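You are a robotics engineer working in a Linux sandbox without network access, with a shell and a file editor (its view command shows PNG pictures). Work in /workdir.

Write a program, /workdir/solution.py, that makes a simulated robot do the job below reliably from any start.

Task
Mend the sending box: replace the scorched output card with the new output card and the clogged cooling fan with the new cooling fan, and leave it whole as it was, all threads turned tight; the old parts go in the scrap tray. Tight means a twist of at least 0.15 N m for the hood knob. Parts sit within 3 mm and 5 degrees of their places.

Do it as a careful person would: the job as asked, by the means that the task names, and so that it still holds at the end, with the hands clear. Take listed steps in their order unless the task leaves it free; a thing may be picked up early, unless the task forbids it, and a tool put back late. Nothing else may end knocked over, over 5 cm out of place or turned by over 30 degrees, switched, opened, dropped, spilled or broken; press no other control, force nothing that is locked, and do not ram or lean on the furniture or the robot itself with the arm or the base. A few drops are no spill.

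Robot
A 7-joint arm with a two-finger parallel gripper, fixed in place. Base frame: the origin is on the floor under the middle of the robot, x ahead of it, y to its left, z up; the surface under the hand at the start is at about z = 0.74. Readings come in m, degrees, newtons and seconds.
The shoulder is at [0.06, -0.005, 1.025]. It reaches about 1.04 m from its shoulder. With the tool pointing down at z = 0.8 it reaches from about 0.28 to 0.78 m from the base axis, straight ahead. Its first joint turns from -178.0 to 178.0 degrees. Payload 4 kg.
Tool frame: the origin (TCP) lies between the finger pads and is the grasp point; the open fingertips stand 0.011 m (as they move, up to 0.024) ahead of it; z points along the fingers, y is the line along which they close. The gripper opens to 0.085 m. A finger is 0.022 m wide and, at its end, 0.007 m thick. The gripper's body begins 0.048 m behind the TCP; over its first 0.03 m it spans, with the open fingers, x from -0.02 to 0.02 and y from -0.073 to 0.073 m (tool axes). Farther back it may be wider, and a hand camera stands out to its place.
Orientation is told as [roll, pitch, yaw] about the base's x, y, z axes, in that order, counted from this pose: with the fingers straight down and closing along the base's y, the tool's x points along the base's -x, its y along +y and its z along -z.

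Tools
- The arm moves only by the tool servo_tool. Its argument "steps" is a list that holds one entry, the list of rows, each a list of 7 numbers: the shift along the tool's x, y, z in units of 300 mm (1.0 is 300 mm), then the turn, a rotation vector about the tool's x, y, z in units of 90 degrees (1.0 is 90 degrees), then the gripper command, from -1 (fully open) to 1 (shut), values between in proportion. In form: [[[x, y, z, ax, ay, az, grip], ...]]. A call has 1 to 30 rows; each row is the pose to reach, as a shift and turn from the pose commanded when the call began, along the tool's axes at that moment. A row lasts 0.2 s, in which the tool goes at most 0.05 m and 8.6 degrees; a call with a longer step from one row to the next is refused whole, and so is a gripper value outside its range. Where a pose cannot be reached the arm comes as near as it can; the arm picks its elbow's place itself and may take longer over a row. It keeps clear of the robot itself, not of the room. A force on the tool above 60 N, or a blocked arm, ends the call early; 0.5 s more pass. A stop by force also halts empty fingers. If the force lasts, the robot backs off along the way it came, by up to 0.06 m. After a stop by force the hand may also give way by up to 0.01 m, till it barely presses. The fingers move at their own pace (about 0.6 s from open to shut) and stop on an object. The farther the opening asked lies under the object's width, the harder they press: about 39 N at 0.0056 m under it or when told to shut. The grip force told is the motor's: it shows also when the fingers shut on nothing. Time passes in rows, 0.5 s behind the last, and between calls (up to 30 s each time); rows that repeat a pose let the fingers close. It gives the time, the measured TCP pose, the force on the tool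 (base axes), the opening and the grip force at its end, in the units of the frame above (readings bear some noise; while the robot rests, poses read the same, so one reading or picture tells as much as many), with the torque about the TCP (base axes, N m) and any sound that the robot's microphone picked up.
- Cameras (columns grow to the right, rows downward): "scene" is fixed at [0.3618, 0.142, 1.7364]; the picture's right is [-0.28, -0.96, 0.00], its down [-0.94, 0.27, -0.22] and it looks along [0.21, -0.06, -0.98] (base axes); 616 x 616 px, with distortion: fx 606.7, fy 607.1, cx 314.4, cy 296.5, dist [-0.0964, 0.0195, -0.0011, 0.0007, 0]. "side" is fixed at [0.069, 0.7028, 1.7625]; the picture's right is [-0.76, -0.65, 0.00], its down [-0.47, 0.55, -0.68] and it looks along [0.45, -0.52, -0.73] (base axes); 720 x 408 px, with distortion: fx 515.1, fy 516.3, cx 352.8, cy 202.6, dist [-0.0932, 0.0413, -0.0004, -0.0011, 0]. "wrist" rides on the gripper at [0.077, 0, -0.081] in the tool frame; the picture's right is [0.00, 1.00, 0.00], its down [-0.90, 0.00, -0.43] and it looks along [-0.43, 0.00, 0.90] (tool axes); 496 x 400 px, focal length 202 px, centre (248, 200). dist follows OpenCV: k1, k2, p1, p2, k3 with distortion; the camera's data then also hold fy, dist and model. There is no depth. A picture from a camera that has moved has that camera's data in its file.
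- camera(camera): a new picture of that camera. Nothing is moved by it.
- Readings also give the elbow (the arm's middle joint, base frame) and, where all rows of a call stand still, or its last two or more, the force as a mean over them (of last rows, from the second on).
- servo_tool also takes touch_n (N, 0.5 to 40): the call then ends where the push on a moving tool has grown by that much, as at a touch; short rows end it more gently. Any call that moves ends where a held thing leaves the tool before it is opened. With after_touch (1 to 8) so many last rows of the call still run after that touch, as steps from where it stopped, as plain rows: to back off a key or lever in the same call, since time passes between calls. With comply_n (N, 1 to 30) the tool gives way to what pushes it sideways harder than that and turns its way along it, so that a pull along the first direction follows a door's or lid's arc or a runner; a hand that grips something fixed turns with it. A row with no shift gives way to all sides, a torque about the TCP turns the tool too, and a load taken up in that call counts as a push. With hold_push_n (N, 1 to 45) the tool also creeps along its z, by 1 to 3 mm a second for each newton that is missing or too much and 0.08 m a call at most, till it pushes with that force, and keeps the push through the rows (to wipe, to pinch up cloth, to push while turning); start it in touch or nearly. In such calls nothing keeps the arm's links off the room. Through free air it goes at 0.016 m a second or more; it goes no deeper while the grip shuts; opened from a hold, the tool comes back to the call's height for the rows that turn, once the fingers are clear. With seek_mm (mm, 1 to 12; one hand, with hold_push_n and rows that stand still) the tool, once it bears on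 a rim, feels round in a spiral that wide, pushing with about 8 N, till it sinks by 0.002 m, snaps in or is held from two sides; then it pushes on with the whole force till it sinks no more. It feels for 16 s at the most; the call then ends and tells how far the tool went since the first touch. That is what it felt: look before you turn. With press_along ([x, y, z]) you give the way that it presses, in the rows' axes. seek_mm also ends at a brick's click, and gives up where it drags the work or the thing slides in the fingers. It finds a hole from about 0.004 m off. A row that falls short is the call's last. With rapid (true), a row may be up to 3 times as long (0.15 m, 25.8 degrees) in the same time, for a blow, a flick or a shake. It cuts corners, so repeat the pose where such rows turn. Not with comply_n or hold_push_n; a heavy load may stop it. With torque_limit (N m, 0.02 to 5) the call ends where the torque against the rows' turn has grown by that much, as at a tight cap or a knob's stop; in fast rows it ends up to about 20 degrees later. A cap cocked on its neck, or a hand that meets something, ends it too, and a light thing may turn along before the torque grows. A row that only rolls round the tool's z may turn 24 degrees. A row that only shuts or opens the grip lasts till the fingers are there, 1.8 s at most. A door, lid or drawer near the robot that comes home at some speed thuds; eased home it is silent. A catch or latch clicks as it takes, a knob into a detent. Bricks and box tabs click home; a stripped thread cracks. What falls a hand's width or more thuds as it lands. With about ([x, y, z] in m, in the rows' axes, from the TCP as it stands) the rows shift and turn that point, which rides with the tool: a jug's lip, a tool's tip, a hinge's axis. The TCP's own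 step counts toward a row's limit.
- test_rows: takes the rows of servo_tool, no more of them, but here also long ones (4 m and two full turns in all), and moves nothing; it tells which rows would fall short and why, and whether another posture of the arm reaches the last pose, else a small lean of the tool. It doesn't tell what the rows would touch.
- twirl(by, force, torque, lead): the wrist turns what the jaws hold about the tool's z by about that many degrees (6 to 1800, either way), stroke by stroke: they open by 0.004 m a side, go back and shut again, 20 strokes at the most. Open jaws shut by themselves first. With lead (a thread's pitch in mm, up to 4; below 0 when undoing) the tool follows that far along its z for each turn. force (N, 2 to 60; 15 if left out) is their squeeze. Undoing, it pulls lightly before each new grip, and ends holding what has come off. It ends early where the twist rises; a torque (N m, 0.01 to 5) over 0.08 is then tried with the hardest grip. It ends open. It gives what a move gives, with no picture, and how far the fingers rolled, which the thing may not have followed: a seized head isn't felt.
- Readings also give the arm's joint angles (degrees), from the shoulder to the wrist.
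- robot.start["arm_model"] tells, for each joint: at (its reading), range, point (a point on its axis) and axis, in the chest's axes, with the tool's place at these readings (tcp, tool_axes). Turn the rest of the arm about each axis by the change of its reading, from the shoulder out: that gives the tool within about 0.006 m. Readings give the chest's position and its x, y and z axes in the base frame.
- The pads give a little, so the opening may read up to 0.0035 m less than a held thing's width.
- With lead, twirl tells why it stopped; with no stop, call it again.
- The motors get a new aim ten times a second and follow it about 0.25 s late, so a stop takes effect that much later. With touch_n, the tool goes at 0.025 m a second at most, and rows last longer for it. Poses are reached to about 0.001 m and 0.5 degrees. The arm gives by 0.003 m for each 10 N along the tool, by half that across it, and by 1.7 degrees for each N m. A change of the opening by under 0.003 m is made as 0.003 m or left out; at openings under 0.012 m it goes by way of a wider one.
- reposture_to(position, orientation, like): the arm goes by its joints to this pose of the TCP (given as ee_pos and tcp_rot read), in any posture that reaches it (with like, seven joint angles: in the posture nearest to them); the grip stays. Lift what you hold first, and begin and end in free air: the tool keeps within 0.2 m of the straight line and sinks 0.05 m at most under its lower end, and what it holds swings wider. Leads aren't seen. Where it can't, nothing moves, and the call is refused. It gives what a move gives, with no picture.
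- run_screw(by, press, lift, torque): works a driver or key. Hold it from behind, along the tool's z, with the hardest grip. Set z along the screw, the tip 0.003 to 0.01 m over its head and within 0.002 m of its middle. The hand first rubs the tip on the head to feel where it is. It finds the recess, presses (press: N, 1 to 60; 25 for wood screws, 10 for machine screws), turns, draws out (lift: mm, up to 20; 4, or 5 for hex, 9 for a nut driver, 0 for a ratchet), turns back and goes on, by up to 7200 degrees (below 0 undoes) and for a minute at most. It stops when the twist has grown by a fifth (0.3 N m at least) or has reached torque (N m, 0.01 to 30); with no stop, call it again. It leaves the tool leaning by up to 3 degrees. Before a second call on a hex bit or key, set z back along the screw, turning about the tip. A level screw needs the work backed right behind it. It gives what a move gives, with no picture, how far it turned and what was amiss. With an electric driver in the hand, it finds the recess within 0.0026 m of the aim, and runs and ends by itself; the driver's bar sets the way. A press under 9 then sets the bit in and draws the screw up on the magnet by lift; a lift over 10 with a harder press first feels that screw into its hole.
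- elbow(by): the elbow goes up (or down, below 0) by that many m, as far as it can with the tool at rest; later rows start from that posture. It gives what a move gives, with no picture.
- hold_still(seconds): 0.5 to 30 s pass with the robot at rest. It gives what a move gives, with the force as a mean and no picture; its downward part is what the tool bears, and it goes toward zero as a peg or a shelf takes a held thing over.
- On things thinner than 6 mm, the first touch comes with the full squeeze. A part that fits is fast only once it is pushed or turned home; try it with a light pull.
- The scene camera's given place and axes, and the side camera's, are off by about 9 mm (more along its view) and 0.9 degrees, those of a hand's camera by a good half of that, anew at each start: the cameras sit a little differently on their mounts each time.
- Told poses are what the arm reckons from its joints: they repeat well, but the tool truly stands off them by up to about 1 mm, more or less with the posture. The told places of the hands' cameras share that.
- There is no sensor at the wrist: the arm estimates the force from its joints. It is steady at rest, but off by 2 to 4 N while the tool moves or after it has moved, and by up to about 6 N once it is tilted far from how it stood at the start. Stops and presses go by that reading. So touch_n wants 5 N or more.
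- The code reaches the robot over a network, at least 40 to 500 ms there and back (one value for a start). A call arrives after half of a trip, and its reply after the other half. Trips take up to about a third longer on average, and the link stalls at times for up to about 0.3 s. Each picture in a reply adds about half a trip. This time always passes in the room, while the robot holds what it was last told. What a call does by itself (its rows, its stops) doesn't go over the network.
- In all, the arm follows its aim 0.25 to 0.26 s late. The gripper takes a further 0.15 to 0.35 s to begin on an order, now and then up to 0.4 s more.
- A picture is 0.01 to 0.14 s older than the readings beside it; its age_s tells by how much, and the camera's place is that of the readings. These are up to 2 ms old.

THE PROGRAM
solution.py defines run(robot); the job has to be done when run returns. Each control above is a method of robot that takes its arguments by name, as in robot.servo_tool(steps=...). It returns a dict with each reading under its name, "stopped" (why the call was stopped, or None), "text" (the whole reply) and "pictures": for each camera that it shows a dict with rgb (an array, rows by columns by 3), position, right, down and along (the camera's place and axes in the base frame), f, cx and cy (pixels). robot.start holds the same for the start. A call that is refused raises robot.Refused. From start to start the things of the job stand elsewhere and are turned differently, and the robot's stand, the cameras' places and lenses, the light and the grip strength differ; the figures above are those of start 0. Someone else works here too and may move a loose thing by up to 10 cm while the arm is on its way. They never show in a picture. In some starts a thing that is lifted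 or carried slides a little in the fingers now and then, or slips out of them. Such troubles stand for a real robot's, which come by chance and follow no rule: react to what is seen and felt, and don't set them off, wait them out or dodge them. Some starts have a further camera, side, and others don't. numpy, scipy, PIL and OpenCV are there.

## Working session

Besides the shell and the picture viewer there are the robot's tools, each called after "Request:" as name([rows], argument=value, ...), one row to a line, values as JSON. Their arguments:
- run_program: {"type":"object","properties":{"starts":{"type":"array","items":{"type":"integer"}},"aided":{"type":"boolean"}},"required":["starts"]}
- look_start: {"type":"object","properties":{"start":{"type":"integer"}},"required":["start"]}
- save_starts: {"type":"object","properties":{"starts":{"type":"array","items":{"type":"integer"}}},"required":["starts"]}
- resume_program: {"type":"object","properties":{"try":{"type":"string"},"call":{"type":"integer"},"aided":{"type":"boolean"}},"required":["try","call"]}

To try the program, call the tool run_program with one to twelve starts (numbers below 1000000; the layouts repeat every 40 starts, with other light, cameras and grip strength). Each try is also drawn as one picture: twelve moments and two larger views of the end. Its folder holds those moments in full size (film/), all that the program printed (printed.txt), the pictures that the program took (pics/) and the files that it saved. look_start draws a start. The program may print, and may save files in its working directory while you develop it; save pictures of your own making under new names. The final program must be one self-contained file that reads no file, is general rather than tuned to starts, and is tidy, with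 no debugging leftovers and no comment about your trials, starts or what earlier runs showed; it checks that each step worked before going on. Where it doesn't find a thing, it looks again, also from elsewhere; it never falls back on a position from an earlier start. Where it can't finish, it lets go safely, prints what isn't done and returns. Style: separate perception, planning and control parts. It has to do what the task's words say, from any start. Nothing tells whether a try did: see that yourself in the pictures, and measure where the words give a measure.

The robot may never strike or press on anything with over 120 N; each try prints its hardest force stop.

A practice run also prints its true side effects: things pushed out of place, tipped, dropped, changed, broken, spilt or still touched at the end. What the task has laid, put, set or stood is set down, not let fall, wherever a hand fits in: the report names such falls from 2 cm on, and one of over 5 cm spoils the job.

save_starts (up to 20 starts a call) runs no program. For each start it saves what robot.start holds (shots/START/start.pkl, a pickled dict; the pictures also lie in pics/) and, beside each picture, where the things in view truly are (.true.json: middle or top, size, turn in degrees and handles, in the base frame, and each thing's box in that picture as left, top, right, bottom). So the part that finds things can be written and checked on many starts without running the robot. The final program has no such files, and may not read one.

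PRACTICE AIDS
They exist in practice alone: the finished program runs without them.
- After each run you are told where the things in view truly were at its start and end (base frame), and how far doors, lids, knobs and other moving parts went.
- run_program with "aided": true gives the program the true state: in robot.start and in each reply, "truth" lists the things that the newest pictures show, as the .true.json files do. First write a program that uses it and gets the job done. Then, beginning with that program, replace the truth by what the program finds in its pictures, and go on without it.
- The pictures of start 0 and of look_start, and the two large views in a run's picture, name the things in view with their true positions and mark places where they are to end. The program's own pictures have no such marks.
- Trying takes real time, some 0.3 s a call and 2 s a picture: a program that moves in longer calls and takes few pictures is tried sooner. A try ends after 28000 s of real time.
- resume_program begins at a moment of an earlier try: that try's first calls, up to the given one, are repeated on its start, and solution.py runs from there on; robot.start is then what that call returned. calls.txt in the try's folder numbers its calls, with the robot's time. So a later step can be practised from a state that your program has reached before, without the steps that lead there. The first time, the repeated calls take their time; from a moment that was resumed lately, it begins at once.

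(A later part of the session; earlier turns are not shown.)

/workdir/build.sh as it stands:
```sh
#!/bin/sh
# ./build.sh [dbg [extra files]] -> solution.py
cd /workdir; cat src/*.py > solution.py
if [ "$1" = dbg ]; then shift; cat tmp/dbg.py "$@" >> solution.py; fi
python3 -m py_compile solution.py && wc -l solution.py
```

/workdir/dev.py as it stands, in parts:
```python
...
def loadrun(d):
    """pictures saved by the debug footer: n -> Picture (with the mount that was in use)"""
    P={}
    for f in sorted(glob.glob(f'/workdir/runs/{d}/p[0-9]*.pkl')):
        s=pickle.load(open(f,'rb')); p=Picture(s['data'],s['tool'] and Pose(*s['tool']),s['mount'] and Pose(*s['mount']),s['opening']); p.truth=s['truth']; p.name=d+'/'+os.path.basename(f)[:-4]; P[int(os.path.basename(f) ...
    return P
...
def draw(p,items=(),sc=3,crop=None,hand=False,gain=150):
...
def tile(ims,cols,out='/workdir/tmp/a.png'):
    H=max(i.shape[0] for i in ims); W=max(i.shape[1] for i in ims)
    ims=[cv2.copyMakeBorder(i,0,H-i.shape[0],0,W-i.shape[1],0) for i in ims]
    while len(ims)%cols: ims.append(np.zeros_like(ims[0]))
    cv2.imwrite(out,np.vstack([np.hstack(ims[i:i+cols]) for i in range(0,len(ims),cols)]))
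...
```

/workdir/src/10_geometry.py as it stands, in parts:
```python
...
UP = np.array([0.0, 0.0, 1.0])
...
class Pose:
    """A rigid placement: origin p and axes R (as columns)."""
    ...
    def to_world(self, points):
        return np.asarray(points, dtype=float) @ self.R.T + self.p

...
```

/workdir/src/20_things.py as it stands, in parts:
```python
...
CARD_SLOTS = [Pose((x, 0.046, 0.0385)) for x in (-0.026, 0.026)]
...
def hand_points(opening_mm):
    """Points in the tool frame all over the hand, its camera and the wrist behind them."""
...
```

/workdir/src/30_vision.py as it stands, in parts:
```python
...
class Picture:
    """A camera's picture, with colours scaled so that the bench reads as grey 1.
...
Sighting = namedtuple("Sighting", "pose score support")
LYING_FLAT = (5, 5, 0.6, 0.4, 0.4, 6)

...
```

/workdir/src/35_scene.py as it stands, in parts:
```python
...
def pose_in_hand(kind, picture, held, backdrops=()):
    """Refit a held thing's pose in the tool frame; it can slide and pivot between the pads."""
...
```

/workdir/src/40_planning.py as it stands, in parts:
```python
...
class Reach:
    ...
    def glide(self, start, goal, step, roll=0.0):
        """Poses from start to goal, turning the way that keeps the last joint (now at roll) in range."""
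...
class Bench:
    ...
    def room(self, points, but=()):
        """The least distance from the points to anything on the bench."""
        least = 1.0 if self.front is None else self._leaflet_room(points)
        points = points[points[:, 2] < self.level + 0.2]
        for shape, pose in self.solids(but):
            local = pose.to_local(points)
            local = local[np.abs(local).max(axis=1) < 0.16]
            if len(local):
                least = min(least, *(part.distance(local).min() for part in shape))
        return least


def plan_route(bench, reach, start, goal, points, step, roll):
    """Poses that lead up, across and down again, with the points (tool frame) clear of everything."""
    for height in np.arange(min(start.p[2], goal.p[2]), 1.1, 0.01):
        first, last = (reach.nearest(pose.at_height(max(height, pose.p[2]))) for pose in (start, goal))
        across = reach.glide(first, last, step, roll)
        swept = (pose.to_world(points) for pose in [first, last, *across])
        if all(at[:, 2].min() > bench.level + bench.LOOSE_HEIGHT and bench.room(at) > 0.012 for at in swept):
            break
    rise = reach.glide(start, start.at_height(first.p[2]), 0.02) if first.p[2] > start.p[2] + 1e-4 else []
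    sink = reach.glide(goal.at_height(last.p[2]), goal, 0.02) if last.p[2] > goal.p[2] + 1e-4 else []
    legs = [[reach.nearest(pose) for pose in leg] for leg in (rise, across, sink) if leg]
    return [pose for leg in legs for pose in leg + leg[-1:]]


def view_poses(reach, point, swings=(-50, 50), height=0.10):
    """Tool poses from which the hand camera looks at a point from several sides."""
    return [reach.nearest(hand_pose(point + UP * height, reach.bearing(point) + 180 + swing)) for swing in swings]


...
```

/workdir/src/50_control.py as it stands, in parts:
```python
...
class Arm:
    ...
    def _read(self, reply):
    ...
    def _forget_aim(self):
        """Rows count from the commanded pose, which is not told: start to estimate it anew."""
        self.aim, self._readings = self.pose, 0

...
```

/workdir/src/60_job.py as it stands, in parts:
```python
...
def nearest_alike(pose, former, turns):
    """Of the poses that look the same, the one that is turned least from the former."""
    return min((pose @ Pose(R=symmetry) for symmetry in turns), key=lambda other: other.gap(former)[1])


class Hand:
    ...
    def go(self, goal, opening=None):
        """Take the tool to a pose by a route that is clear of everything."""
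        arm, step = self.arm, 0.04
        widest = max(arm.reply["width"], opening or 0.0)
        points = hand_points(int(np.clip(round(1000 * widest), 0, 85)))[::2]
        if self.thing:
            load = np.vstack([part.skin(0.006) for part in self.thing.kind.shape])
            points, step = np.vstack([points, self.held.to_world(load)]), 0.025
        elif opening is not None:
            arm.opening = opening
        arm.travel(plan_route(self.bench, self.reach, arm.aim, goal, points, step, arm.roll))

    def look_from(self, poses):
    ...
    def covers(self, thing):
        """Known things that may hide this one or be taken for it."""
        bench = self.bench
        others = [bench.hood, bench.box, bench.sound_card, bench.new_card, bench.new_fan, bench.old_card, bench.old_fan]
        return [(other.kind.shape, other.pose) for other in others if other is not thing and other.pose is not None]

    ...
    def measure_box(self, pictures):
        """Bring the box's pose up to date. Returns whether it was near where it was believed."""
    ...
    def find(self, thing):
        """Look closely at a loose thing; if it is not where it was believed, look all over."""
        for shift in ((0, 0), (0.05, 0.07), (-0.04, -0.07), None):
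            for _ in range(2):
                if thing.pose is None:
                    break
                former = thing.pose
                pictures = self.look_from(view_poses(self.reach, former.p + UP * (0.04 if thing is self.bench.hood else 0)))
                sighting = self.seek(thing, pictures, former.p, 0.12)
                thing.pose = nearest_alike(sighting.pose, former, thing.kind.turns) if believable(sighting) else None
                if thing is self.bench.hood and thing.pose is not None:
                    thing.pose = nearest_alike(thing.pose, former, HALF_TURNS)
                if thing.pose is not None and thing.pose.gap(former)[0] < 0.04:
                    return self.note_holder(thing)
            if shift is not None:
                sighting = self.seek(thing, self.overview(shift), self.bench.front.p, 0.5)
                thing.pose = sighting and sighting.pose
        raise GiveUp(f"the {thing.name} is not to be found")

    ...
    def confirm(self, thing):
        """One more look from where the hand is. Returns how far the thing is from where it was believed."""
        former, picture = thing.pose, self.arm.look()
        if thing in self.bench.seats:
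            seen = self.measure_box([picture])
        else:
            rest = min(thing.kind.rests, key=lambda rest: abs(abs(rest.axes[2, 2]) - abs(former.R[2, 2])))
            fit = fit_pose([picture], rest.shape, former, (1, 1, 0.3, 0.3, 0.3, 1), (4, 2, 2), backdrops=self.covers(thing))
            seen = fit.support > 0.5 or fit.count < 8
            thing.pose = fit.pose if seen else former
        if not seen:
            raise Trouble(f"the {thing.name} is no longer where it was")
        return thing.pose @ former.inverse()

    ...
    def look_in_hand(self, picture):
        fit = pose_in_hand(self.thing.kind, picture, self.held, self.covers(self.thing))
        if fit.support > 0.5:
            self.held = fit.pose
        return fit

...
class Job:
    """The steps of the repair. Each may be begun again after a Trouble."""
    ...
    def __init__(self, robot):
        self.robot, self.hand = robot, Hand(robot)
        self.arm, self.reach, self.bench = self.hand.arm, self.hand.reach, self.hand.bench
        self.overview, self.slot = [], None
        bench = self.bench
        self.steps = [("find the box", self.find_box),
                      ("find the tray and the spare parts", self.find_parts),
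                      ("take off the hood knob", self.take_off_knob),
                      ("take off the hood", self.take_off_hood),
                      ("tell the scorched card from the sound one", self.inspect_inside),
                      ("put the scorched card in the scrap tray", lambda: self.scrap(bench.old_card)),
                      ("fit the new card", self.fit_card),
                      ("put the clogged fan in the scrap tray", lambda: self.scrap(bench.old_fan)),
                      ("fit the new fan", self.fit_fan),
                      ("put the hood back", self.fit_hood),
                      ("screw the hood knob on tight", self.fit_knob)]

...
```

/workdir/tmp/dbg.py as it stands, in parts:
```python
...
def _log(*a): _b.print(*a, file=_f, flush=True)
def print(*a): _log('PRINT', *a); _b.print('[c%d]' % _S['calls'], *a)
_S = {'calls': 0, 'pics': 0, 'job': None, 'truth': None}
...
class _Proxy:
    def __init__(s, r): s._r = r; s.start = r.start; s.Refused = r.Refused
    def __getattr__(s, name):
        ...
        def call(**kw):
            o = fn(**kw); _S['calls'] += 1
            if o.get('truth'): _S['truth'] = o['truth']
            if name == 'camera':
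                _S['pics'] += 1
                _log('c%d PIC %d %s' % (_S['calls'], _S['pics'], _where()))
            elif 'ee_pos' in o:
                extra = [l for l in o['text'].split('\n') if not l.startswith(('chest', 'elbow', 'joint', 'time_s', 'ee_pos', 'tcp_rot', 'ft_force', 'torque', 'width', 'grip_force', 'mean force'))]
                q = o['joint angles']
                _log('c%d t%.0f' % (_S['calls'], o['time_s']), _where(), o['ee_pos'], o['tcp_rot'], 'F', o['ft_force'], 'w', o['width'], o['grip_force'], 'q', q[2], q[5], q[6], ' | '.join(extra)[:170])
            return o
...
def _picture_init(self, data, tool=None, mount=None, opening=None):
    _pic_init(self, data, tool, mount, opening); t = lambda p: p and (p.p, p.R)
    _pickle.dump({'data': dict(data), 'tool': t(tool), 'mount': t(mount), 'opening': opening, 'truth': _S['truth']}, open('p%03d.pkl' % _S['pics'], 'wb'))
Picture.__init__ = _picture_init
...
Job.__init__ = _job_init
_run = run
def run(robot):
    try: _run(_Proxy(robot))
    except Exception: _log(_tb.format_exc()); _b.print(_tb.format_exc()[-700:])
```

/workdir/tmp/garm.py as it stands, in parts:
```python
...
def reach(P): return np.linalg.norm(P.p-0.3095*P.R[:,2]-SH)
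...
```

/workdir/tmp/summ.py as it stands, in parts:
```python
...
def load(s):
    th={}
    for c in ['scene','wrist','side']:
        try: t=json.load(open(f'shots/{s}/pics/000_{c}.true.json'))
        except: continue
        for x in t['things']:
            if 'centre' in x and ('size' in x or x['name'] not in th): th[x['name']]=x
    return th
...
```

```bash
cd /workdir && cut -c1-210 runs/015_start0/log.txt | sed -n 84,260p | grep -v "PIC\|look_from>go"
```

```text
    fit measure_box [625.7  30.6 739.9] y-0.1 t0.0 x [ 0.29  0.17 -0.11 -0.01 -0.04 -0.02] supp 1.00 n 555
    plan_move scorched card across 0 yaw -90 lean [ 0. -0.] goal [ 671.3 -218.2  765.4] y-89.9 t23.4 0.1s
c66 t362 scrap>take>reach_for>go [0.5993, 0.0765, 0.857] [0.0, 0.0, -90.2] F [-0.8, -0.7, 1.0] w 0.0258 0.1 q -20.7 58.5 69.3 
    fit measure_box [625.7  30.4 740.1] y-0.1 t0.0 x [-0.01 -0.18  0.16 -0.01 -0.03  0.  ] supp 1.00 n 214
c68 t363 scrap>take>reach_for>move [0.5999, 0.0761, 0.8414] [0.0, 0.0, -90.2] F [-0.4, -0.2, 1.4] w 0.0258 0.0 q -20.3 56.5 69.0 
c69 t366 scrap>take>reach_for>feel [0.5997, 0.0767, 0.812] [0.0, 0.0, -90.2] F [-0.6, -1.1, 1.1] w 0.0258 0.1 q -19.5 52.7 68.2 
c70 t366 scrap>take>reach_for>move [0.5997, 0.0766, 0.8122] [0.0, 0.0, -90.2] F [-0.6, -1.2, 1.2] w 0.0258 0.1 q -19.5 52.7 68.2 
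c71 t368 scrap>take>close_on>set_opening [0.5997, 0.0766, 0.8112] [-0.1, 0.0, -90.2] F [-1.5, -1.5, 0.6] w 0.008 38.8 q -19.5 52.7 68.2 
c72 t372 scrap>lift [0.6003, 0.0764, 0.8365] [0.0, 0.0, -90.2] F [0.3, -0.5, -0.1] w 0.008 39.4 q -20.2 55.9 68.8 heard: pop
c73 t378 scrap>set_down>go [0.672, -0.2055, 0.8165] [23.3, -0.1, -179.7] F [-1.1, -1.4, 1.1] w 0.008 39.1 q 11.9 56.6 0.7 
c74 t381 scrap>set_down>feel [0.6719, -0.2046, 0.7989] [23.3, -0.2, -179.7] F [-1.3, -0.8, 2.1] w 0.008 38.6 q 12.0 54.9 -0.1 stopped in row 13: the force on the tool changed by as much as was asked; the comman
c75 t382 scrap>set_down>let_go>set_opening [0.6718, -0.2046, 0.7989] [23.3, -0.2, -179.7] F [-1.1, -1.0, 1.5] w 0.0258 0.1 q 12.0 54.9 -0.1 
c76 t384 scrap>set_down>let_go [0.672, -0.188, 0.8404] [23.3, -0.2, -179.7] F [-0.3, -1.4, 0.1] w 0.0258 0.0 q 11.9 59.6 0.1 
    search NEW_CARD [759.1 144.2 766.1] y34.4 t0.0 score 0.63 supp 0.91 0.7s
    plan_move new card across 0 yaw 124 lean [-8.23 -5.63] goal [599.8  76.5 778.5] y-0.1 t0.0 0.1s
c81 t397 fit_card>fetch>take>reach_for>go [0.7532, 0.1538, 0.8434] [-0.3, 9.8, 124.4] F [-0.8, -1.8, 0.6] w 0.0262 0.0 q 17.3 76.7 -68.2 
    fit confirm [759.6 143.1 766.1] y-146.0 t0.1 x [ 0.53 -1.12 -0.02 -0.07  0.11 -0.37] supp 0.94 n 31
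c83 t398 fit_card>fetch>take>reach_for>move [0.7556, 0.1502, 0.8284] [0.4, 9.8, 124.1] F [-0.6, -1.1, 0.5] w 0.0262 0.1 q 17.4 76.8 -68.6 
c84 t400 fit_card>fetch>take>reach_for>feel [0.7576, 0.146, 0.7991] [0.3, 9.8, 124.1] F [-0.2, -1.0, 1.6] w 0.0262 0.0 q 17.2 73.4 -68.4 
c85 t401 fit_card>fetch>take>reach_for>move [0.7575, 0.1461, 0.7989] [0.4, 9.8, 124.1] F [0.0, -1.2, 1.6] w 0.0262 0.0 q 17.2 73.3 -68.4 
c86 t403 fit_card>fetch>take>close_on>set_opening [0.7575, 0.1461, 0.799] [0.4, 9.8, 124.1] F [-0.2, -0.9, 2.0] w 0.008 38.6 q 17.2 73.4 -68.4 
c87 t405 fit_card>fetch>lift [0.758, 0.146, 0.8275] [0.3, 9.8, 124.1] F [0.4, -1.8, -1.6] w 0.008 39.3 q 17.3 76.8 -68.2 
c88 t412 fit_card>line_up>go [0.5994, 0.0731, 0.8512] [0.1, 9.8, -90.1] F [0.3, -1.3, 0.2] w 0.008 38.6 q -25.8 54.8 77.9 
    pose_in_hand NEW_CARD [-2.   0.  33.1] moved [0. 0. 0.] rot [0. 0. 0.] supp 0.00 n 0 spread [1.  0.7 1.5] 0.2s
    fit measure_box [625.3  30.4 740. ] y0.1 t0.0 x [-0.37  0.01  0.08 -0.01 -0.    0.16] supp 1.00 n 172
c90 t414 fit_card>line_up>move [0.5988, 0.0729, 0.8238] [-0.2, 9.8, -90.1] F [-2.2, -1.8, 3.1] w 0.008 38.7 q -25.2 51.5 77.8 
    pose_in_hand NEW_CARD [-2.   0.  33.1] moved [0. 0. 0.] rot [0. 0. 0.] supp 0.00 n 0 spread [1.  0.7 1.5] 0.1s
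    fit measure_box [625.3  30.3 740.3] y0.1 t0.0 x [-0.05 -0.16  0.29 -0.01 -0.04  0.08] supp 1.00 n 177
c92 t415 fit_card>line_up>move [0.5988, 0.0729, 0.8237] [-0.2, 9.9, -90.1] F [-2.7, -1.6, 3.1] w 0.008 39.0 q -25.2 51.6 77.8 
c93 t417 fit_card>feel [0.5986, 0.0728, 0.823] [0.0, 9.8, -90.1] F [-0.2, -1.8, 1.3] w 0.008 38.6 q -25.2 51.1 77.8 stopped in row 6: the force on the tool changed by as much as was asked; the commanded pose no
c94 t418 fit_card [0.5987, 0.0728, 0.8229] [-0.1, 9.8, -90.1] F [-1.3, -1.9, 5.0] w 0.008 38.6 q -25.2 51.3 77.7 
c95 t419 fit_card [0.5987, 0.0729, 0.8229] [0.0, 9.7, -90.1] F [-2.1, -2.0, 8.3] w 0.008 38.7 q -25.1 51.2 77.7 
c96 t420 fit_card [0.5988, 0.0731, 0.8228] [0.0, 9.6, -90.1] F [-3.2, -2.0, 11.6] w 0.008 38.7 q -25.1 51.3 77.6 
c97 t421 fit_card [0.5989, 0.0733, 0.8226] [-0.1, 9.5, -90.1] F [-4.0, -2.0, 14.7] w 0.008 38.7 q -25.0 51.3 77.5 
c98 t422 fit_card [0.5989, 0.0736, 0.8174] [0.0, 10.0, -90.1] F [-4.3, -1.8, 9.7] w 0.008 38.9 q -25.2 50.5 77.8 heard: snap
c99 t423 fit_card [0.5989, 0.0735, 0.8174] [0.0, 10.0, -90.1] F [-3.6, -2.3, 7.3] w 0.008 39.3 q -25.2 50.5 77.8 
c100 t425 fit_card>let_go>set_opening [0.5989, 0.0735, 0.8174] [-0.1, 10.0, -90.1] F [-1.2, -1.6, 1.2] w 0.0258 0.1 q -25.2 50.5 77.8 
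c101 t427 fit_card>let_go [0.599, 0.065, 0.8588] [-0.1, 10.0, -90.1] F [0.1, -1.7, -0.2] w 0.0258 0.1 q -26.3 56.1 78.8 
    search TRAY [ 631.4 -204.   741. ] y-0.1 t1.6 score 0.92 supp 0.71 0.4s
    fit measure_box [621.5  35.7 740.1] y0.6 t0.0 x [-3.71  5.42  0.16 -0.01 -0.01  0.44] supp 0.19 n 554
    search BOX [635.6   6.1 739.9] y0.4 t0.1 score 0.63 supp 0.93 5.5s
    fit measure_box [635.6   6.1 739.9] y0.4 t0.1 x [-0.    0.   -0.03 -0.   -0.   -0.  ] supp 1.00 n 578
    plan_move clogged fan across 0 yaw 90 lean [ 0. -0.] goal [ 591.4 -203.1  770. ] y-90.1 t1.6 0.1s
c110 t451 scrap>take>reach_for>go [0.6366, -0.0554, 0.8478] [0.1, 0.1, 90.4] F [-0.7, -1.5, 1.3] w 0.0665 0.2 q 23.8 62.4 -70.4 
    fit measure_box [635.9   6.3 740.1] y0.4 t0.1 x [ 0.28  0.19  0.16  0.09 -0.02  0.05] supp 1.00 n 230
c112 t458 scrap>take>reach_for>move [0.6363, -0.0551, 0.8375] [-0.1, 0.0, -29.6] F [-0.2, -1.6, 0.7] w 0.0665 0.0 q 51.6 69.7 -175.0 
c113 t460 scrap>take>reach_for>move [0.636, -0.0539, 0.8356] [0.0, -0.1, -45.2] F [0.8, -1.7, 1.0] w 0.0665 0.0 q 102.3 103.6 -175.4 out of reach, approached as far as the arm can: row 5 (row 5: joint 7 at its 
PRINT put the clogged fan in the scrap tray: the arm fell short of its goal
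    search TRAY [ 631.2 -204.   741.1] y179.9 t1.8 score 0.92 supp 0.69 0.5s
    fit measure_box [635.8   6.2 739.9] y0.4 t0.0 x [-0.07 -0.12 -0.08  0.01 -0.04 -0.05] supp 1.00 n 559
    plan_move clogged fan across 0 yaw 90 lean [ 0. -0.] goal [ 591.3 -203.1  770.2] y-90.1 t1.8 0.1s
c123 t484 scrap>take>reach_for>go [0.6366, -0.0561, 0.8469] [0.0, 0.0, 90.3] F [-0.2, -1.4, 1.9] w 0.0665 0.0 q 93.6 97.2 -41.0 
    fit measure_box [635.5   6.5 740. ] y0.4 t0.1 x [-0.25  0.35  0.06  0.07 -0.01  0.06] supp 1.00 n 229
c125 t490 scrap>take>reach_for>move [0.6362, -0.0557, 0.8379] [-0.2, -0.1, -29.8] F [0.2, -0.8, 1.6] w 0.0665 0.1 q 98.7 100.8 -160.3 
c126 t492 scrap>take>reach_for>move [0.6352, -0.0539, 0.8358] [-0.1, -0.1, -44.8] F [-0.4, -2.1, 0.5] w 0.0665 0.1 q 101.1 102.7 -175.1 out of reach, approached as far as the arm can: row 5 (row 5: joint 7 at i
PRINT put the clogged fan in the scrap tray: the arm fell short of its goal
    search TRAY [ 631.4 -204.1  741.2] y179.9 t1.9 score 0.92 supp 0.66 0.4s
    fit measure_box [635.5   6.2 739.9] y0.4 t0.0 x [-0.05 -0.36 -0.07  0.03 -0.03 -0.05] supp 0.98 n 574
    plan_move clogged fan across 0 yaw 90 lean [ 0. -0.] goal [ 591.5 -203.1  770.2] y-90.0 t1.9 0.1s
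c136 t515 scrap>take>reach_for>go [0.6356, -0.0561, 0.8477] [0.0, -0.1, 90.4] F [-0.9, -0.1, 0.9] w 0.0665 0.1 q 91.3 95.3 -41.1 
    fit measure_box [635.6   6.4 740.1] y0.4 t0.1 x [ 0.07  0.27  0.13  0.1   0.01 -0.01] supp 0.99 n 229
c138 t522 scrap>take>reach_for>move [0.6362, -0.0557, 0.8381] [0.0, -0.1, -149.6] F [-0.9, -1.5, 1.3] w 0.0665 0.0 q 79.8 86.2 76.3 
c139 t526 scrap>take>reach_for>move [0.6363, -0.055, 0.8327] [0.1, 0.0, -89.6] F [-1.1, -1.0, 0.8] w 0.0665 0.0 q 72.7 80.9 134.4 
c140 t528 scrap>take>reach_for>feel [0.6354, -0.0557, 0.8024] [0.1, 0.0, -89.6] F [-0.3, -0.9, 2.3] w 0.0665 0.1 q 71.6 78.4 135.6 
c141 t529 scrap>take>reach_for>move [0.6355, -0.0557, 0.8025] [0.1, 0.0, -89.6] F [-0.3, -0.8, 2.3] w 0.0665 0.2 q 71.6 78.4 135.6 
c142 t531 scrap>take>close_on>set_opening [0.6355, -0.0557, 0.8027] [0.1, 0.0, -89.6] F [-0.3, -0.8, 2.2] w 0.0502 39.1 q 71.6 78.4 135.6 
c143 t535 scrap>lift [0.6357, -0.0551, 0.8277] [0.1, 0.0, -89.6] F [-0.4, -2.2, 0.1] w 0.0502 38.6 q 72.1 80.2 134.4 
c144 t540 scrap>set_down>go [0.5912, -0.2022, 0.8145] [1.7, 0.0, 179.8] F [-0.9, -1.6, 0.8] w 0.0502 38.2 q 83.6 85.5 64.0 
c145 t543 scrap>set_down>feel [0.5917, -0.202, 0.7924] [1.7, 0.0, 179.8] F [-0.9, -1.8, 0.9] w 0.0502 38.8 q 81.7 83.2 64.4 stopped in row 15: the force on the tool changed by as much as was asked; the commande
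c146 t545 scrap>set_down>let_go>set_opening [0.5917, -0.202, 0.7924] [1.7, 0.0, 179.8] F [-0.7, -1.9, 0.3] w 0.0657 0.2 q 81.7 83.2 64.4 
c147 t547 scrap>set_down>let_go [0.5915, -0.2014, 0.8372] [1.7, 0.0, 179.8] F [-1.0, -1.8, 0.8] w 0.0657 0.0 q 84.2 86.9 63.2 
    search NEW_FAN [554.4 281.4 764.6] y133.6 t0.3 score 0.78 supp 0.99 0.6s
    plan_move new fan across 0 yaw -136 lean [ 0.14 -0.21] goal [636.  -55.6 780. ] y0.4 t0.0 0.0s
c152 t557 fit_fan>fetch>take>reach_for>go [0.5541, 0.2805, 0.8328] [-0.1, -0.1, -136.4] F [-0.2, -0.9, 0.4] w 0.0665 0.1 q 82.6 87.4 56.8 
    fit confirm [554.4 281.6 764.8] y-46.5 t0.3 x [-0.02  0.18  0.14  0.03 -0.08 -0.05] supp 1.00 n 67
c154 t559 fit_fan>fetch>take>reach_for>move [0.5538, 0.2817, 0.818] [0.0, 0.3, -136.3] F [-0.1, -0.6, 1.2] w 0.0665 0.0 q 82.5 86.2 57.8 
c155 t561 fit_fan>fetch>take>reach_for>feel [0.5538, 0.2814, 0.7878] [0.0, 0.2, -136.3] F [0.2, -1.5, 0.9] w 0.0665 0.0 q 81.2 84.1 58.6 
c156 t562 fit_fan>fetch>take>reach_for>move [0.5539, 0.2813, 0.7879] [0.0, 0.3, -136.3] F [0.1, -1.5, 0.9] w 0.0665 0.0 q 81.2 84.1 58.6 
c157 t564 fit_fan>fetch>take>close_on>set_opening [0.5539, 0.2813, 0.788] [0.0, 0.3, -136.3] F [0.1, -2.1, 0.9] w 0.0502 38.7 q 81.2 84.1 58.6 
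c158 t566 fit_fan>fetch>lift [0.5545, 0.2814, 0.8157] [0.0, 0.3, -136.3] F [-0.9, -0.8, -0.5] w 0.0502 38.8 q 82.0 85.8 57.7 
c159 t572 fit_fan>line_up>go [0.6354, -0.0558, 0.8529] [0.0, 0.0, -89.8] F [0.5, -1.6, 0.5] w 0.0388 0.0 q 74.1 83.1 133.6 stopped in row 26: the held thing left the tool; the commanded pose is now the measured
PRINT fit the new fan: the held thing slipped out of the fingers
    search NEW_FAN [ 603.  -169.2  764.9] y56.4 t0.1 score 0.33 supp 0.16 1.0s
    search NEW_FAN [ 692.5 -262.2  747. ] y0.7 t90.1 score 0.63 supp 0.58 7.5s
    search NEW_FAN [ 714.5 -240.7  765. ] y69.5 t0.1 score 0.41 supp 0.32 1.0s
    search NEW_FAN [ 689.3 -263.9  747.9] y-1.3 t89.9 score 0.52 supp 0.51 7.8s
    search NEW_FAN [ 715.2 -240.   765. ] y68.5 t0.1 score 0.39 supp 0.37 0.9s
    search NEW_FAN [ 694.2 -258.6  747.4] y89.9 t90.0 score 0.51 supp 0.59 6.0s
    search NEW_FAN [ 715.4 -241.   764.9] y66.7 t0.0 score 0.38 supp 0.34 1.1s
PRINT Giving up: the new fan is not to be found. Not done: fit the new fan; put the hood back; screw the hood knob on tight.
c194 t652 finish>go [0.6688, -0.2487, 1.0205] [-0.1, 0.0, 108.3] F [-1.4, -1.1, 0.6] w 0.0851 0.0 q 60.8 108.8 -39.2 
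```

```bash
cd /workdir && grep -h -o "the commanded pose now lies.*" runs/0*/log.txt runs/0*/printed.txt | sort | uniq -c | sort -rn | head -5; cat > tmp/t.py <<'E'
exec(open('dev.py').read())
P=loadrun('015_start0'); print(len(P))
import re
L=open('runs/015_start0/log.txt').read().split('\n')
print([l for l in L if 'PIC' in l and ('line_up' in l or 'take_off_knob' in l or 'fit_fan' in l)])
E
python3 tmp/t.py
```

```text
     56 the commanded pose now lies on the row's line, as far along as the tool got
      4 the commanded pose now lies on the row's line, as far along as the tool got pics []
62
['c21 PIC 11 take_off_knob>reach_for>confirm', 'c31 PIC 12 take_off_knob', 'c89 PIC 26 fit_card>line_up', 'c91 PIC 27 fit_card>line_up', 'c149 PIC 43 fit_fan>fetch>find>look_from', 'c151 PIC 44 fit_fan>fetch>find>look_from', 'c153 PIC 45 fit_fan>fetch>take>reach_for>confirm', 'c161 PIC 46 fit_fan>fetch>find>look_from', 'c163 PIC 47 fit_fan>fetch>find>look_from', 'c165 PIC 48 fit_fan>fetch>find>overview>look_from', 'c167 PIC 49 fit_fan>fetch>find>overview>look_from', 'c169 PIC 50 fit_fan>fetch>find>overview>look_from', 'c171 PIC 51 fit_fan>fetch>find>look_from', 'c173 PIC 52 fit_fan>fetch>find>look_from', 'c175 PIC 53 fit_fan>fetch>find>overview>look_from', 'c177 PIC 54 fit_fan>fetch>find>overview>look_from', 'c179 PIC 55 fit_fan>fetch>find>overview>look_from', 'c181 PIC 56 fit_fan>fetch>find>look_from', 'c183 PIC 57 fit_fan>fetch>find>look_from', 'c185 PIC 58 fit_fan>fetch>find>overview>look_from', 'c187 PIC 59 fit_fan>fetch>find>overview>look_from', 'c189 PIC 60 fit_fan>fetch>find>overview>look_from', 'c191 PIC 61 fit_fan>fetch>find>look_from', 'c193 PIC 62 fit_fan>fetch>find>look_from']
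```

```bash
cd /workdir && cat > tmp/t.py <<'E'
exec(open('dev.py').read())
P=loadrun('015_start0')
tile([draw(P[i],sc=2,crop=(100,110,400,370)) for i in (12,26,27)]+[draw(P[i],sc=1.2) for i in (46,47,49)],3)
E
python3 tmp/t.py
```

```text
(no output)
```

View /workdir/tmp/a.png

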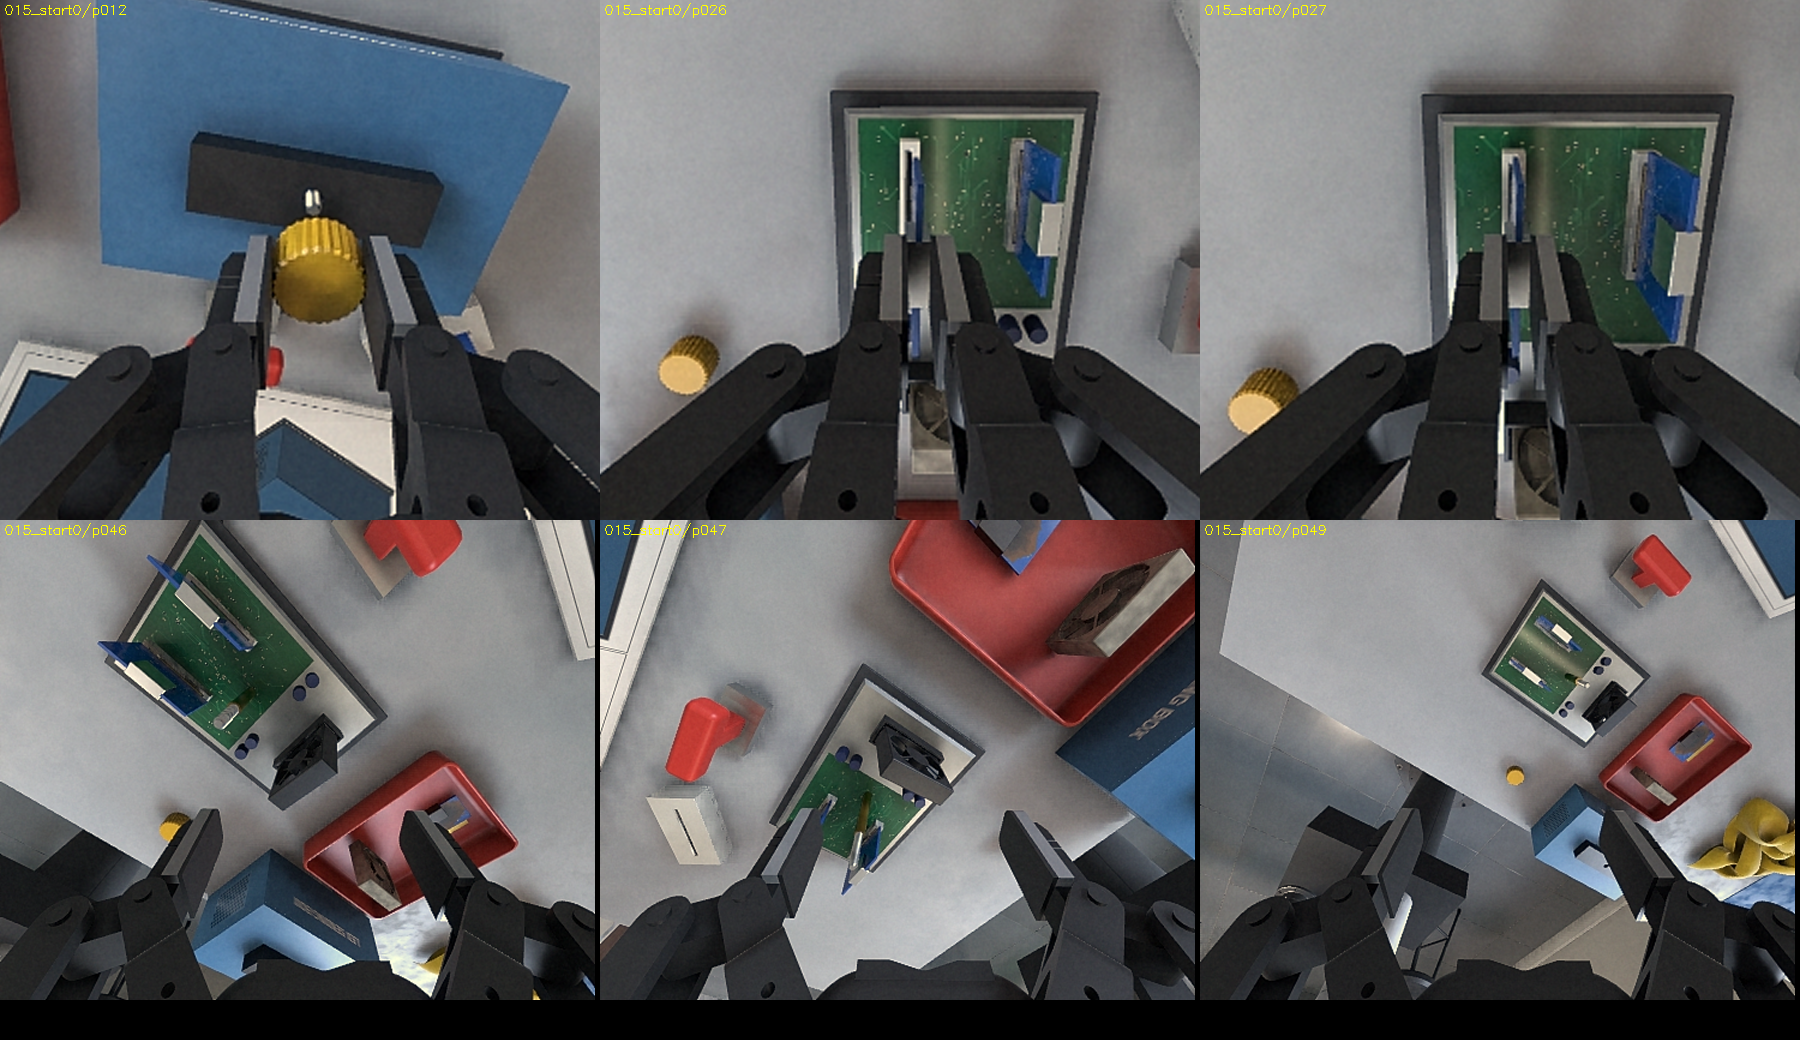

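```bash
cd /workdir && cat > tmp/ed.py <<'E'
def sub(f,a,b):
    f='/workdir/'+f; s=open(f).read(); assert s.count(a)==1,(f,s.count(a),a[:80]); open(f,'w').write(s.replace(a,b))
E
python3 - <<'E'
exec(open('tmp/ed.py').read())
sub('src/40_planning.py','''        across = reach.glide(first, last, step, roll)
        swept = (pose.to_world(points) for pose in [first, last, *across])
        if all(at[:, 2].min() > bench.level + bench.LOOSE_HEIGHT and bench.room(at) > 0.012 for at in swept):
            break
''','''        swept = (pose.to_world(points) for pose in [first, *reach.glide(first, last, 0.008, roll)[::-1]])
        if all(at[:, 2].min() > bench.level + bench.LOOSE_HEIGHT and bench.room(at) > 0.016 for at in swept):
            break
    across = reach.glide(first, last, step, roll)
''')
sub('src/40_planning.py','points = points[points[:, 2] < self.level + 0.2]','points = points[points[:, 2] < self.level + 0.13]')
sub('src/60_job.py','''        widest = max(arm.reply["width"], opening or 0.0)
        points = hand_points(int(np.clip(round(1000 * widest), 0, 85)))[::2]
''','''        openings = {int(np.clip(round(1000 * width), 0, 85)) for width in (arm.reply["width"], opening) if width}
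        points = np.vstack([hand_points(width)[::2] for width in openings or [0]])
''')
sub('src/60_job.py','''        if thing in self.bench.seats:
            seen = self.measure_box([picture])
''','''        if thing in self.bench.seats:
            seen = self.measure_box([picture])
            thing.pose = nearest_alike(thing.pose, former, thing.kind.turns)
''')
sub('src/60_job.py','''        fit = pose_in_hand(self.thing.kind, picture, self.held, self.covers(self.thing))
''','''        colour = self.thing.kind.shape[0].colour
        alike = [([part for part in shape if part.colour == colour], pose) for shape, pose in self.covers(self.thing)]
        fit = pose_in_hand(self.thing.kind, picture, self.held, alike)
''')
sub('src/60_job.py','''                pictures = self.look_from(view_poses(self.reach, former.p + UP * (0.04 if thing is self.bench.hood else 0)))
''','''                height = 0.15 if thing in (self.bench.hood, self.bench.tray) else 0.10
                pictures = self.look_from(view_poses(self.reach, former.p, height=height))
''')
sub('src/30_vision.py','LYING_FLAT = (5, 5, 0.6, 0.4, 0.4, 6)','LYING_FLAT = (5, 5, 0.6, 0.05, 0.05, 6)')
sub('src/60_job.py','''        self.overview, self.slot = [], None
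''','''        self.overview, self.slot, self.goal = [], None, None
''')
# debug: state snapshots at each step + resume
sub('tmp/dbg.py','''_run = run
''','''def _t(p): return p and (p.p, p.R)
def _state(job):
    b, h = job.bench, job.hand; N = {id(v): k for k, v in vars(b).items() if isinstance(v, Thing)}
    return dict(start=job.robot.start, mount=_t(job.arm.mount), level=b.level, front=_t(b.front), edges=b.edges, steps=len(job.steps), opening=job.arm.opening,
                poses={k: _t(getattr(b, k).pose) for k in N.values()}, seats={N[id(t)]: _t(p) for t, p in b.seats.items()},
                slot=job.slot and CARD_SLOTS.index(job.slot), overview=[(p._data, _t(p.tool), p.opening) for p in job.overview])
def _restore(job, s, now):
    b = job.bench; P = lambda t: t and Pose(*t)
    job.arm.mount, b.level, b.front, b.edges, job.arm.opening = P(s['mount']), s['level'], P(s['front']), s['edges'], s['opening']
    for k, t in s['poses'].items(): getattr(b, k).pose = P(t)
    b.seats = {getattr(b, k): P(t) for k, t in s['seats'].items()}
    job.slot = None if s['slot'] is None else CARD_SLOTS[s['slot']]
    job.overview = [Picture(d, P(t), job.arm.mount, o) for d, t, o in s['overview']]
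    job.steps = job.steps[-s['steps']:]
    if 'ee_pos' not in now: now = job.robot.hold_still(seconds=0.5)
    job.arm._read(now); job.arm._forget_aim()
class _Steps(list):
    def pop(s, i):
        r = list.pop(s, i); _log('=== done', r[0], 'c%d' % _S['calls'])
        _pickle.dump(_state(_S['job']), open('state_c%d.pkl' % _S['calls'], 'wb')); return r
_RESUME = None; _HOOK = None
_work = Job.work
def _job_work(self):
    if _RESUME: _restore(self, _S['state'], _S['now'])
    self.steps = _Steps(self.steps)
    if _HOOK: return _HOOK(self)
    _work(self)
Job.work = _job_work
_run = run
''')
sub('tmp/dbg.py','''    try: _run(_Proxy(robot))
''','''    proxy = _Proxy(robot)
    if _RESUME:
        _S['state'] = _pickle.load(open(_RESUME, 'rb')); _S['now'] = robot.start; proxy.start = _S['state']['start']
    try: _run(proxy)
''')
sub('tmp/dbg.py','''t = lambda p: p and (p.p, p.R)
''','''t = lambda p: p and (p.p, p.R); self._data = dict(data)
''')
sub('tmp/dbg.py',"s.start = r.start;","s.start = dict(r.start);")
sub('tmp/dbg.py',"""                q = o['joint angles']
""","""                q = o['joint angles']; extra = [l.replace('the force on the tool changed by as much as was asked', 'TOUCH').split('; the commanded')[0] for l in extra]
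""")
E
./build.sh dbg
```

```text
1651 solution.py
```

Request:
run_program(starts=[1,2,3,5], aided=true)

```text
start 1: the program ran to its end; ended at 479 s after 144 calls; force stops 0; side effects: none; picture: runs/016_start1/film.png
truly, at the start (base frame, m): cooling fan middle [0.74, 0.087, 0.765], turned 163.0 degrees; sending box hood middle [0.625, 0.03, 0.787], turned -90.0 degrees; output card middle [0.708, 0.222, 0.766], turned -108.0 degrees; hood knob middle [0.625, 0.03, 0.835], turned -90.0 degrees; scrap tray top [0.63, -0.205, 0.744], turned -90.0 degrees; scrap tray middle [0.63, -0.205, 0.755], turned -90.0 degrees; sending box middle [0.625, 0.03, 0.788], turned -90.0 degrees; module puller middle [0.76, 0.01, 0.772], turned 180.0 degrees; cloth middle [0.612, -0.471, 0.762], its own corners [[0.505, -0.424, 0.745], [0.555, -0.495, 0.741], [0.656, -0.557, 0.741], [0.617, -0.411, 0.742]], 23% lying open
truly, at the end (base frame, m): cooling fan middle [0.74, 0.087, 0.765], turned 163.0 degrees; sending box hood middle [0.467, -0.202, 0.78], turned 90.0 degrees; output card middle [0.651, 0.077, 0.779], turned -90.0 degrees; output card middle [0.599, 0.077, 0.779], turned -90.0 degrees; hood knob middle [0.475, -0.028, 0.748], turned 90.0 degrees; scorched output card middle [0.592, -0.192, 0.747], turned -179.0 degrees; clogged cooling fan middle [0.672, -0.206, 0.769], turned 0.0 degrees; scrap tray top [0.63, -0.205, 0.744], turned -90.0 degrees; module puller middle [0.76, 0.01, 0.772], turned 180.0 degrees; sending box middle [0.625, 0.031, 0.788], turned -90.0 degrees; spares holder middle [0.709, 0.222, 0.751], turned -109.0 degrees; sending box leaflet middle [0.935, -0.004, 0.873], turned -80.0 degrees; scrap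 tray middle [0.63, -0.205, 0.755], turned -90.0 degrees
[c123] fit the new fan: there is no way to grip the new fan
[c127] fit the new fan: there is no way to grip the new fan
[c131] fit the new fan: there is no way to grip the new fan
[c135] fit the new fan: there is no way to grip the new fan
[c139] fit the new fan: there is no way to grip the new fan
[c143] fit the new fan: there is no way to grip the new fan
[c143] Giving up: could not fit the new fan. Not done: fit the new fan; put the hood back; screw the hood knob on tight.

start 2: the program ran to its end; ended at 620 s after 200 calls; force stops 0; side effects: sender knob on the floor; picture: runs/016_start2/film.png
truly, at the start (base frame, m): cooling fan middle [0.756, 0.237, 0.765], turned 122.0 degrees; sending box hood middle [0.675, -0.02, 0.787], turned -90.0 degrees; output card middle [0.754, 0.141, 0.766], turned -126.0 degrees; hood knob middle [0.675, -0.02, 0.835], turned -90.0 degrees; scrap tray top [0.68, -0.255, 0.744], turned -90.0 degrees; sending box middle [0.675, -0.02, 0.788], turned -90.0 degrees; spares holder middle [0.754, 0.141, 0.751], turned -126.0 degrees
truly, at the end (base frame, m): cooling fan middle [0.675, -0.082, 0.78], turned -89.0 degrees; sending box hood middle [0.675, -0.02, 0.787], turned -90.0 degrees; output card middle [0.648, 0.026, 0.779], turned 91.0 degrees; hood knob middle [0.245, -0.023, 0.016], turned -127.0 degrees; scorched output card middle [0.641, -0.267, 0.747], turned 180.0 degrees; clogged cooling fan middle [0.721, -0.255, 0.769], turned 0.0 degrees; scrap tray top [0.68, -0.255, 0.744], turned -90.0 degrees; sending box middle [0.674, -0.02, 0.788], turned -89.0 degrees; module puller middle [0.81, -0.04, 0.772], turned 180.0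 degrees; spares holder middle [0.755, 0.141, 0.751], turned -125.0 degrees; sending box leaflet middle [0.973, -0.062, 0.873], turned -89.0 degrees; scrap tray middle [0.68, -0.255, 0.755], turned -90.0 degrees
[c172] screw the hood knob on tight: the held thing slipped out of the fingers
[c199] Giving up: the knob did not become tight. Not done: screw the hood knob on tight.

start 3: the program ran to its end; ended at 442 s after 114 calls; force stops 0; side effects: none; picture: runs/016_start3/film.png
truly, at the start (base frame, m): cooling fan middle [0.572, 0.14, 0.765], turned -50.0 degrees; sending box hood middle [0.575, -0.02, 0.787], turned -90.0 degrees; output card middle [0.705, 0.226, 0.766], turned -55.0 degrees; hood knob middle [0.575, -0.02, 0.835], turned -90.0 degrees; scrap tray top [0.58, -0.255, 0.744], turned -90.0 degrees; scrap tray middle [0.58, -0.255, 0.755], turned -90.0 degrees; sending box middle [0.575, -0.02, 0.788], turned -90.0 degrees; module puller middle [0.71, -0.04, 0.772], turned 180.0 degrees; cloth middle [0.562, -0.52, 0.762], its own corners [[0.456, -0.474, 0.745], [0.506, -0.544, 0.741], [0.606, -0.607, 0.741], [0.567, -0.461, 0.742]], 23% lying open; sending box leaflet middle [0.884, -0.042, 0.873], turned -91.0 degrees
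truly, at the end (base frame, m): cooling fan middle [0.572, 0.14, 0.765], turned -50.0 degrees; sending box hood middle [0.409, -0.264, 0.78], turned 90.0 degrees; output card middle [0.6, 0.026, 0.779], turned -90.0 degrees; output card middle [0.705, 0.226, 0.766], turned -55.0 degrees; hood knob middle [0.427, -0.081, 0.748], turned 92.0 degrees; scorched output card middle [0.541, -0.24, 0.747], turned -179.0 degrees; clogged cooling fan middle [0.575, -0.082, 0.78], turned -90.0 degrees; scrap tray top [0.58, -0.255, 0.744], turned -90.0 degrees; spares holder middle [0.705, 0.226, 0.751], turned -55.0 degrees; module puller middle [0.71, -0.04, 0.772], turned 180.0 degrees; sending box middle [0.574, -0.02, 0.788], turned -90.0 degrees; sending box leaflet middle [0.884, -0.042, 0.873], turned -91.0 degrees
[c113] Giving up: the new card is not to be found. Not done: fit the new card; put the clogged fan in the scrap tray; fit the new fan; put the hood back; screw the hood knob on tight.

start 5: the program ran to its end; ended at 826 s after 186 calls; force stops 0; side effects: none; picture: runs/016_start5/film.png
truly, at the start (base frame, m): cooling fan middle [0.617, 0.221, 0.765], turned -119.0 degrees; sending box hood middle [0.675, -0.07, 0.787], turned -90.0 degrees; output card middle [0.792, 0.17, 0.766], turned -73.0 degrees; hood knob middle [0.675, -0.07, 0.835], turned -90.0 degrees; scrap tray top [0.68, -0.305, 0.744], turned -90.0 degrees; scrap tray middle [0.68, -0.305, 0.755], turned -90.0 degrees; sending box middle [0.675, -0.07, 0.788], turned -90.0 degrees; cloth middle [0.662, -0.57, 0.762], its own corners [[0.556, -0.524, 0.745], [0.606, -0.594, 0.741], [0.706, -0.657, 0.741], [0.667, -0.511, 0.742]], 23% lying open
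truly, at the end (base frame, m): 
[c185] Giving up: the knob did not become tight. Not done: screw the hood knob on tight.
```

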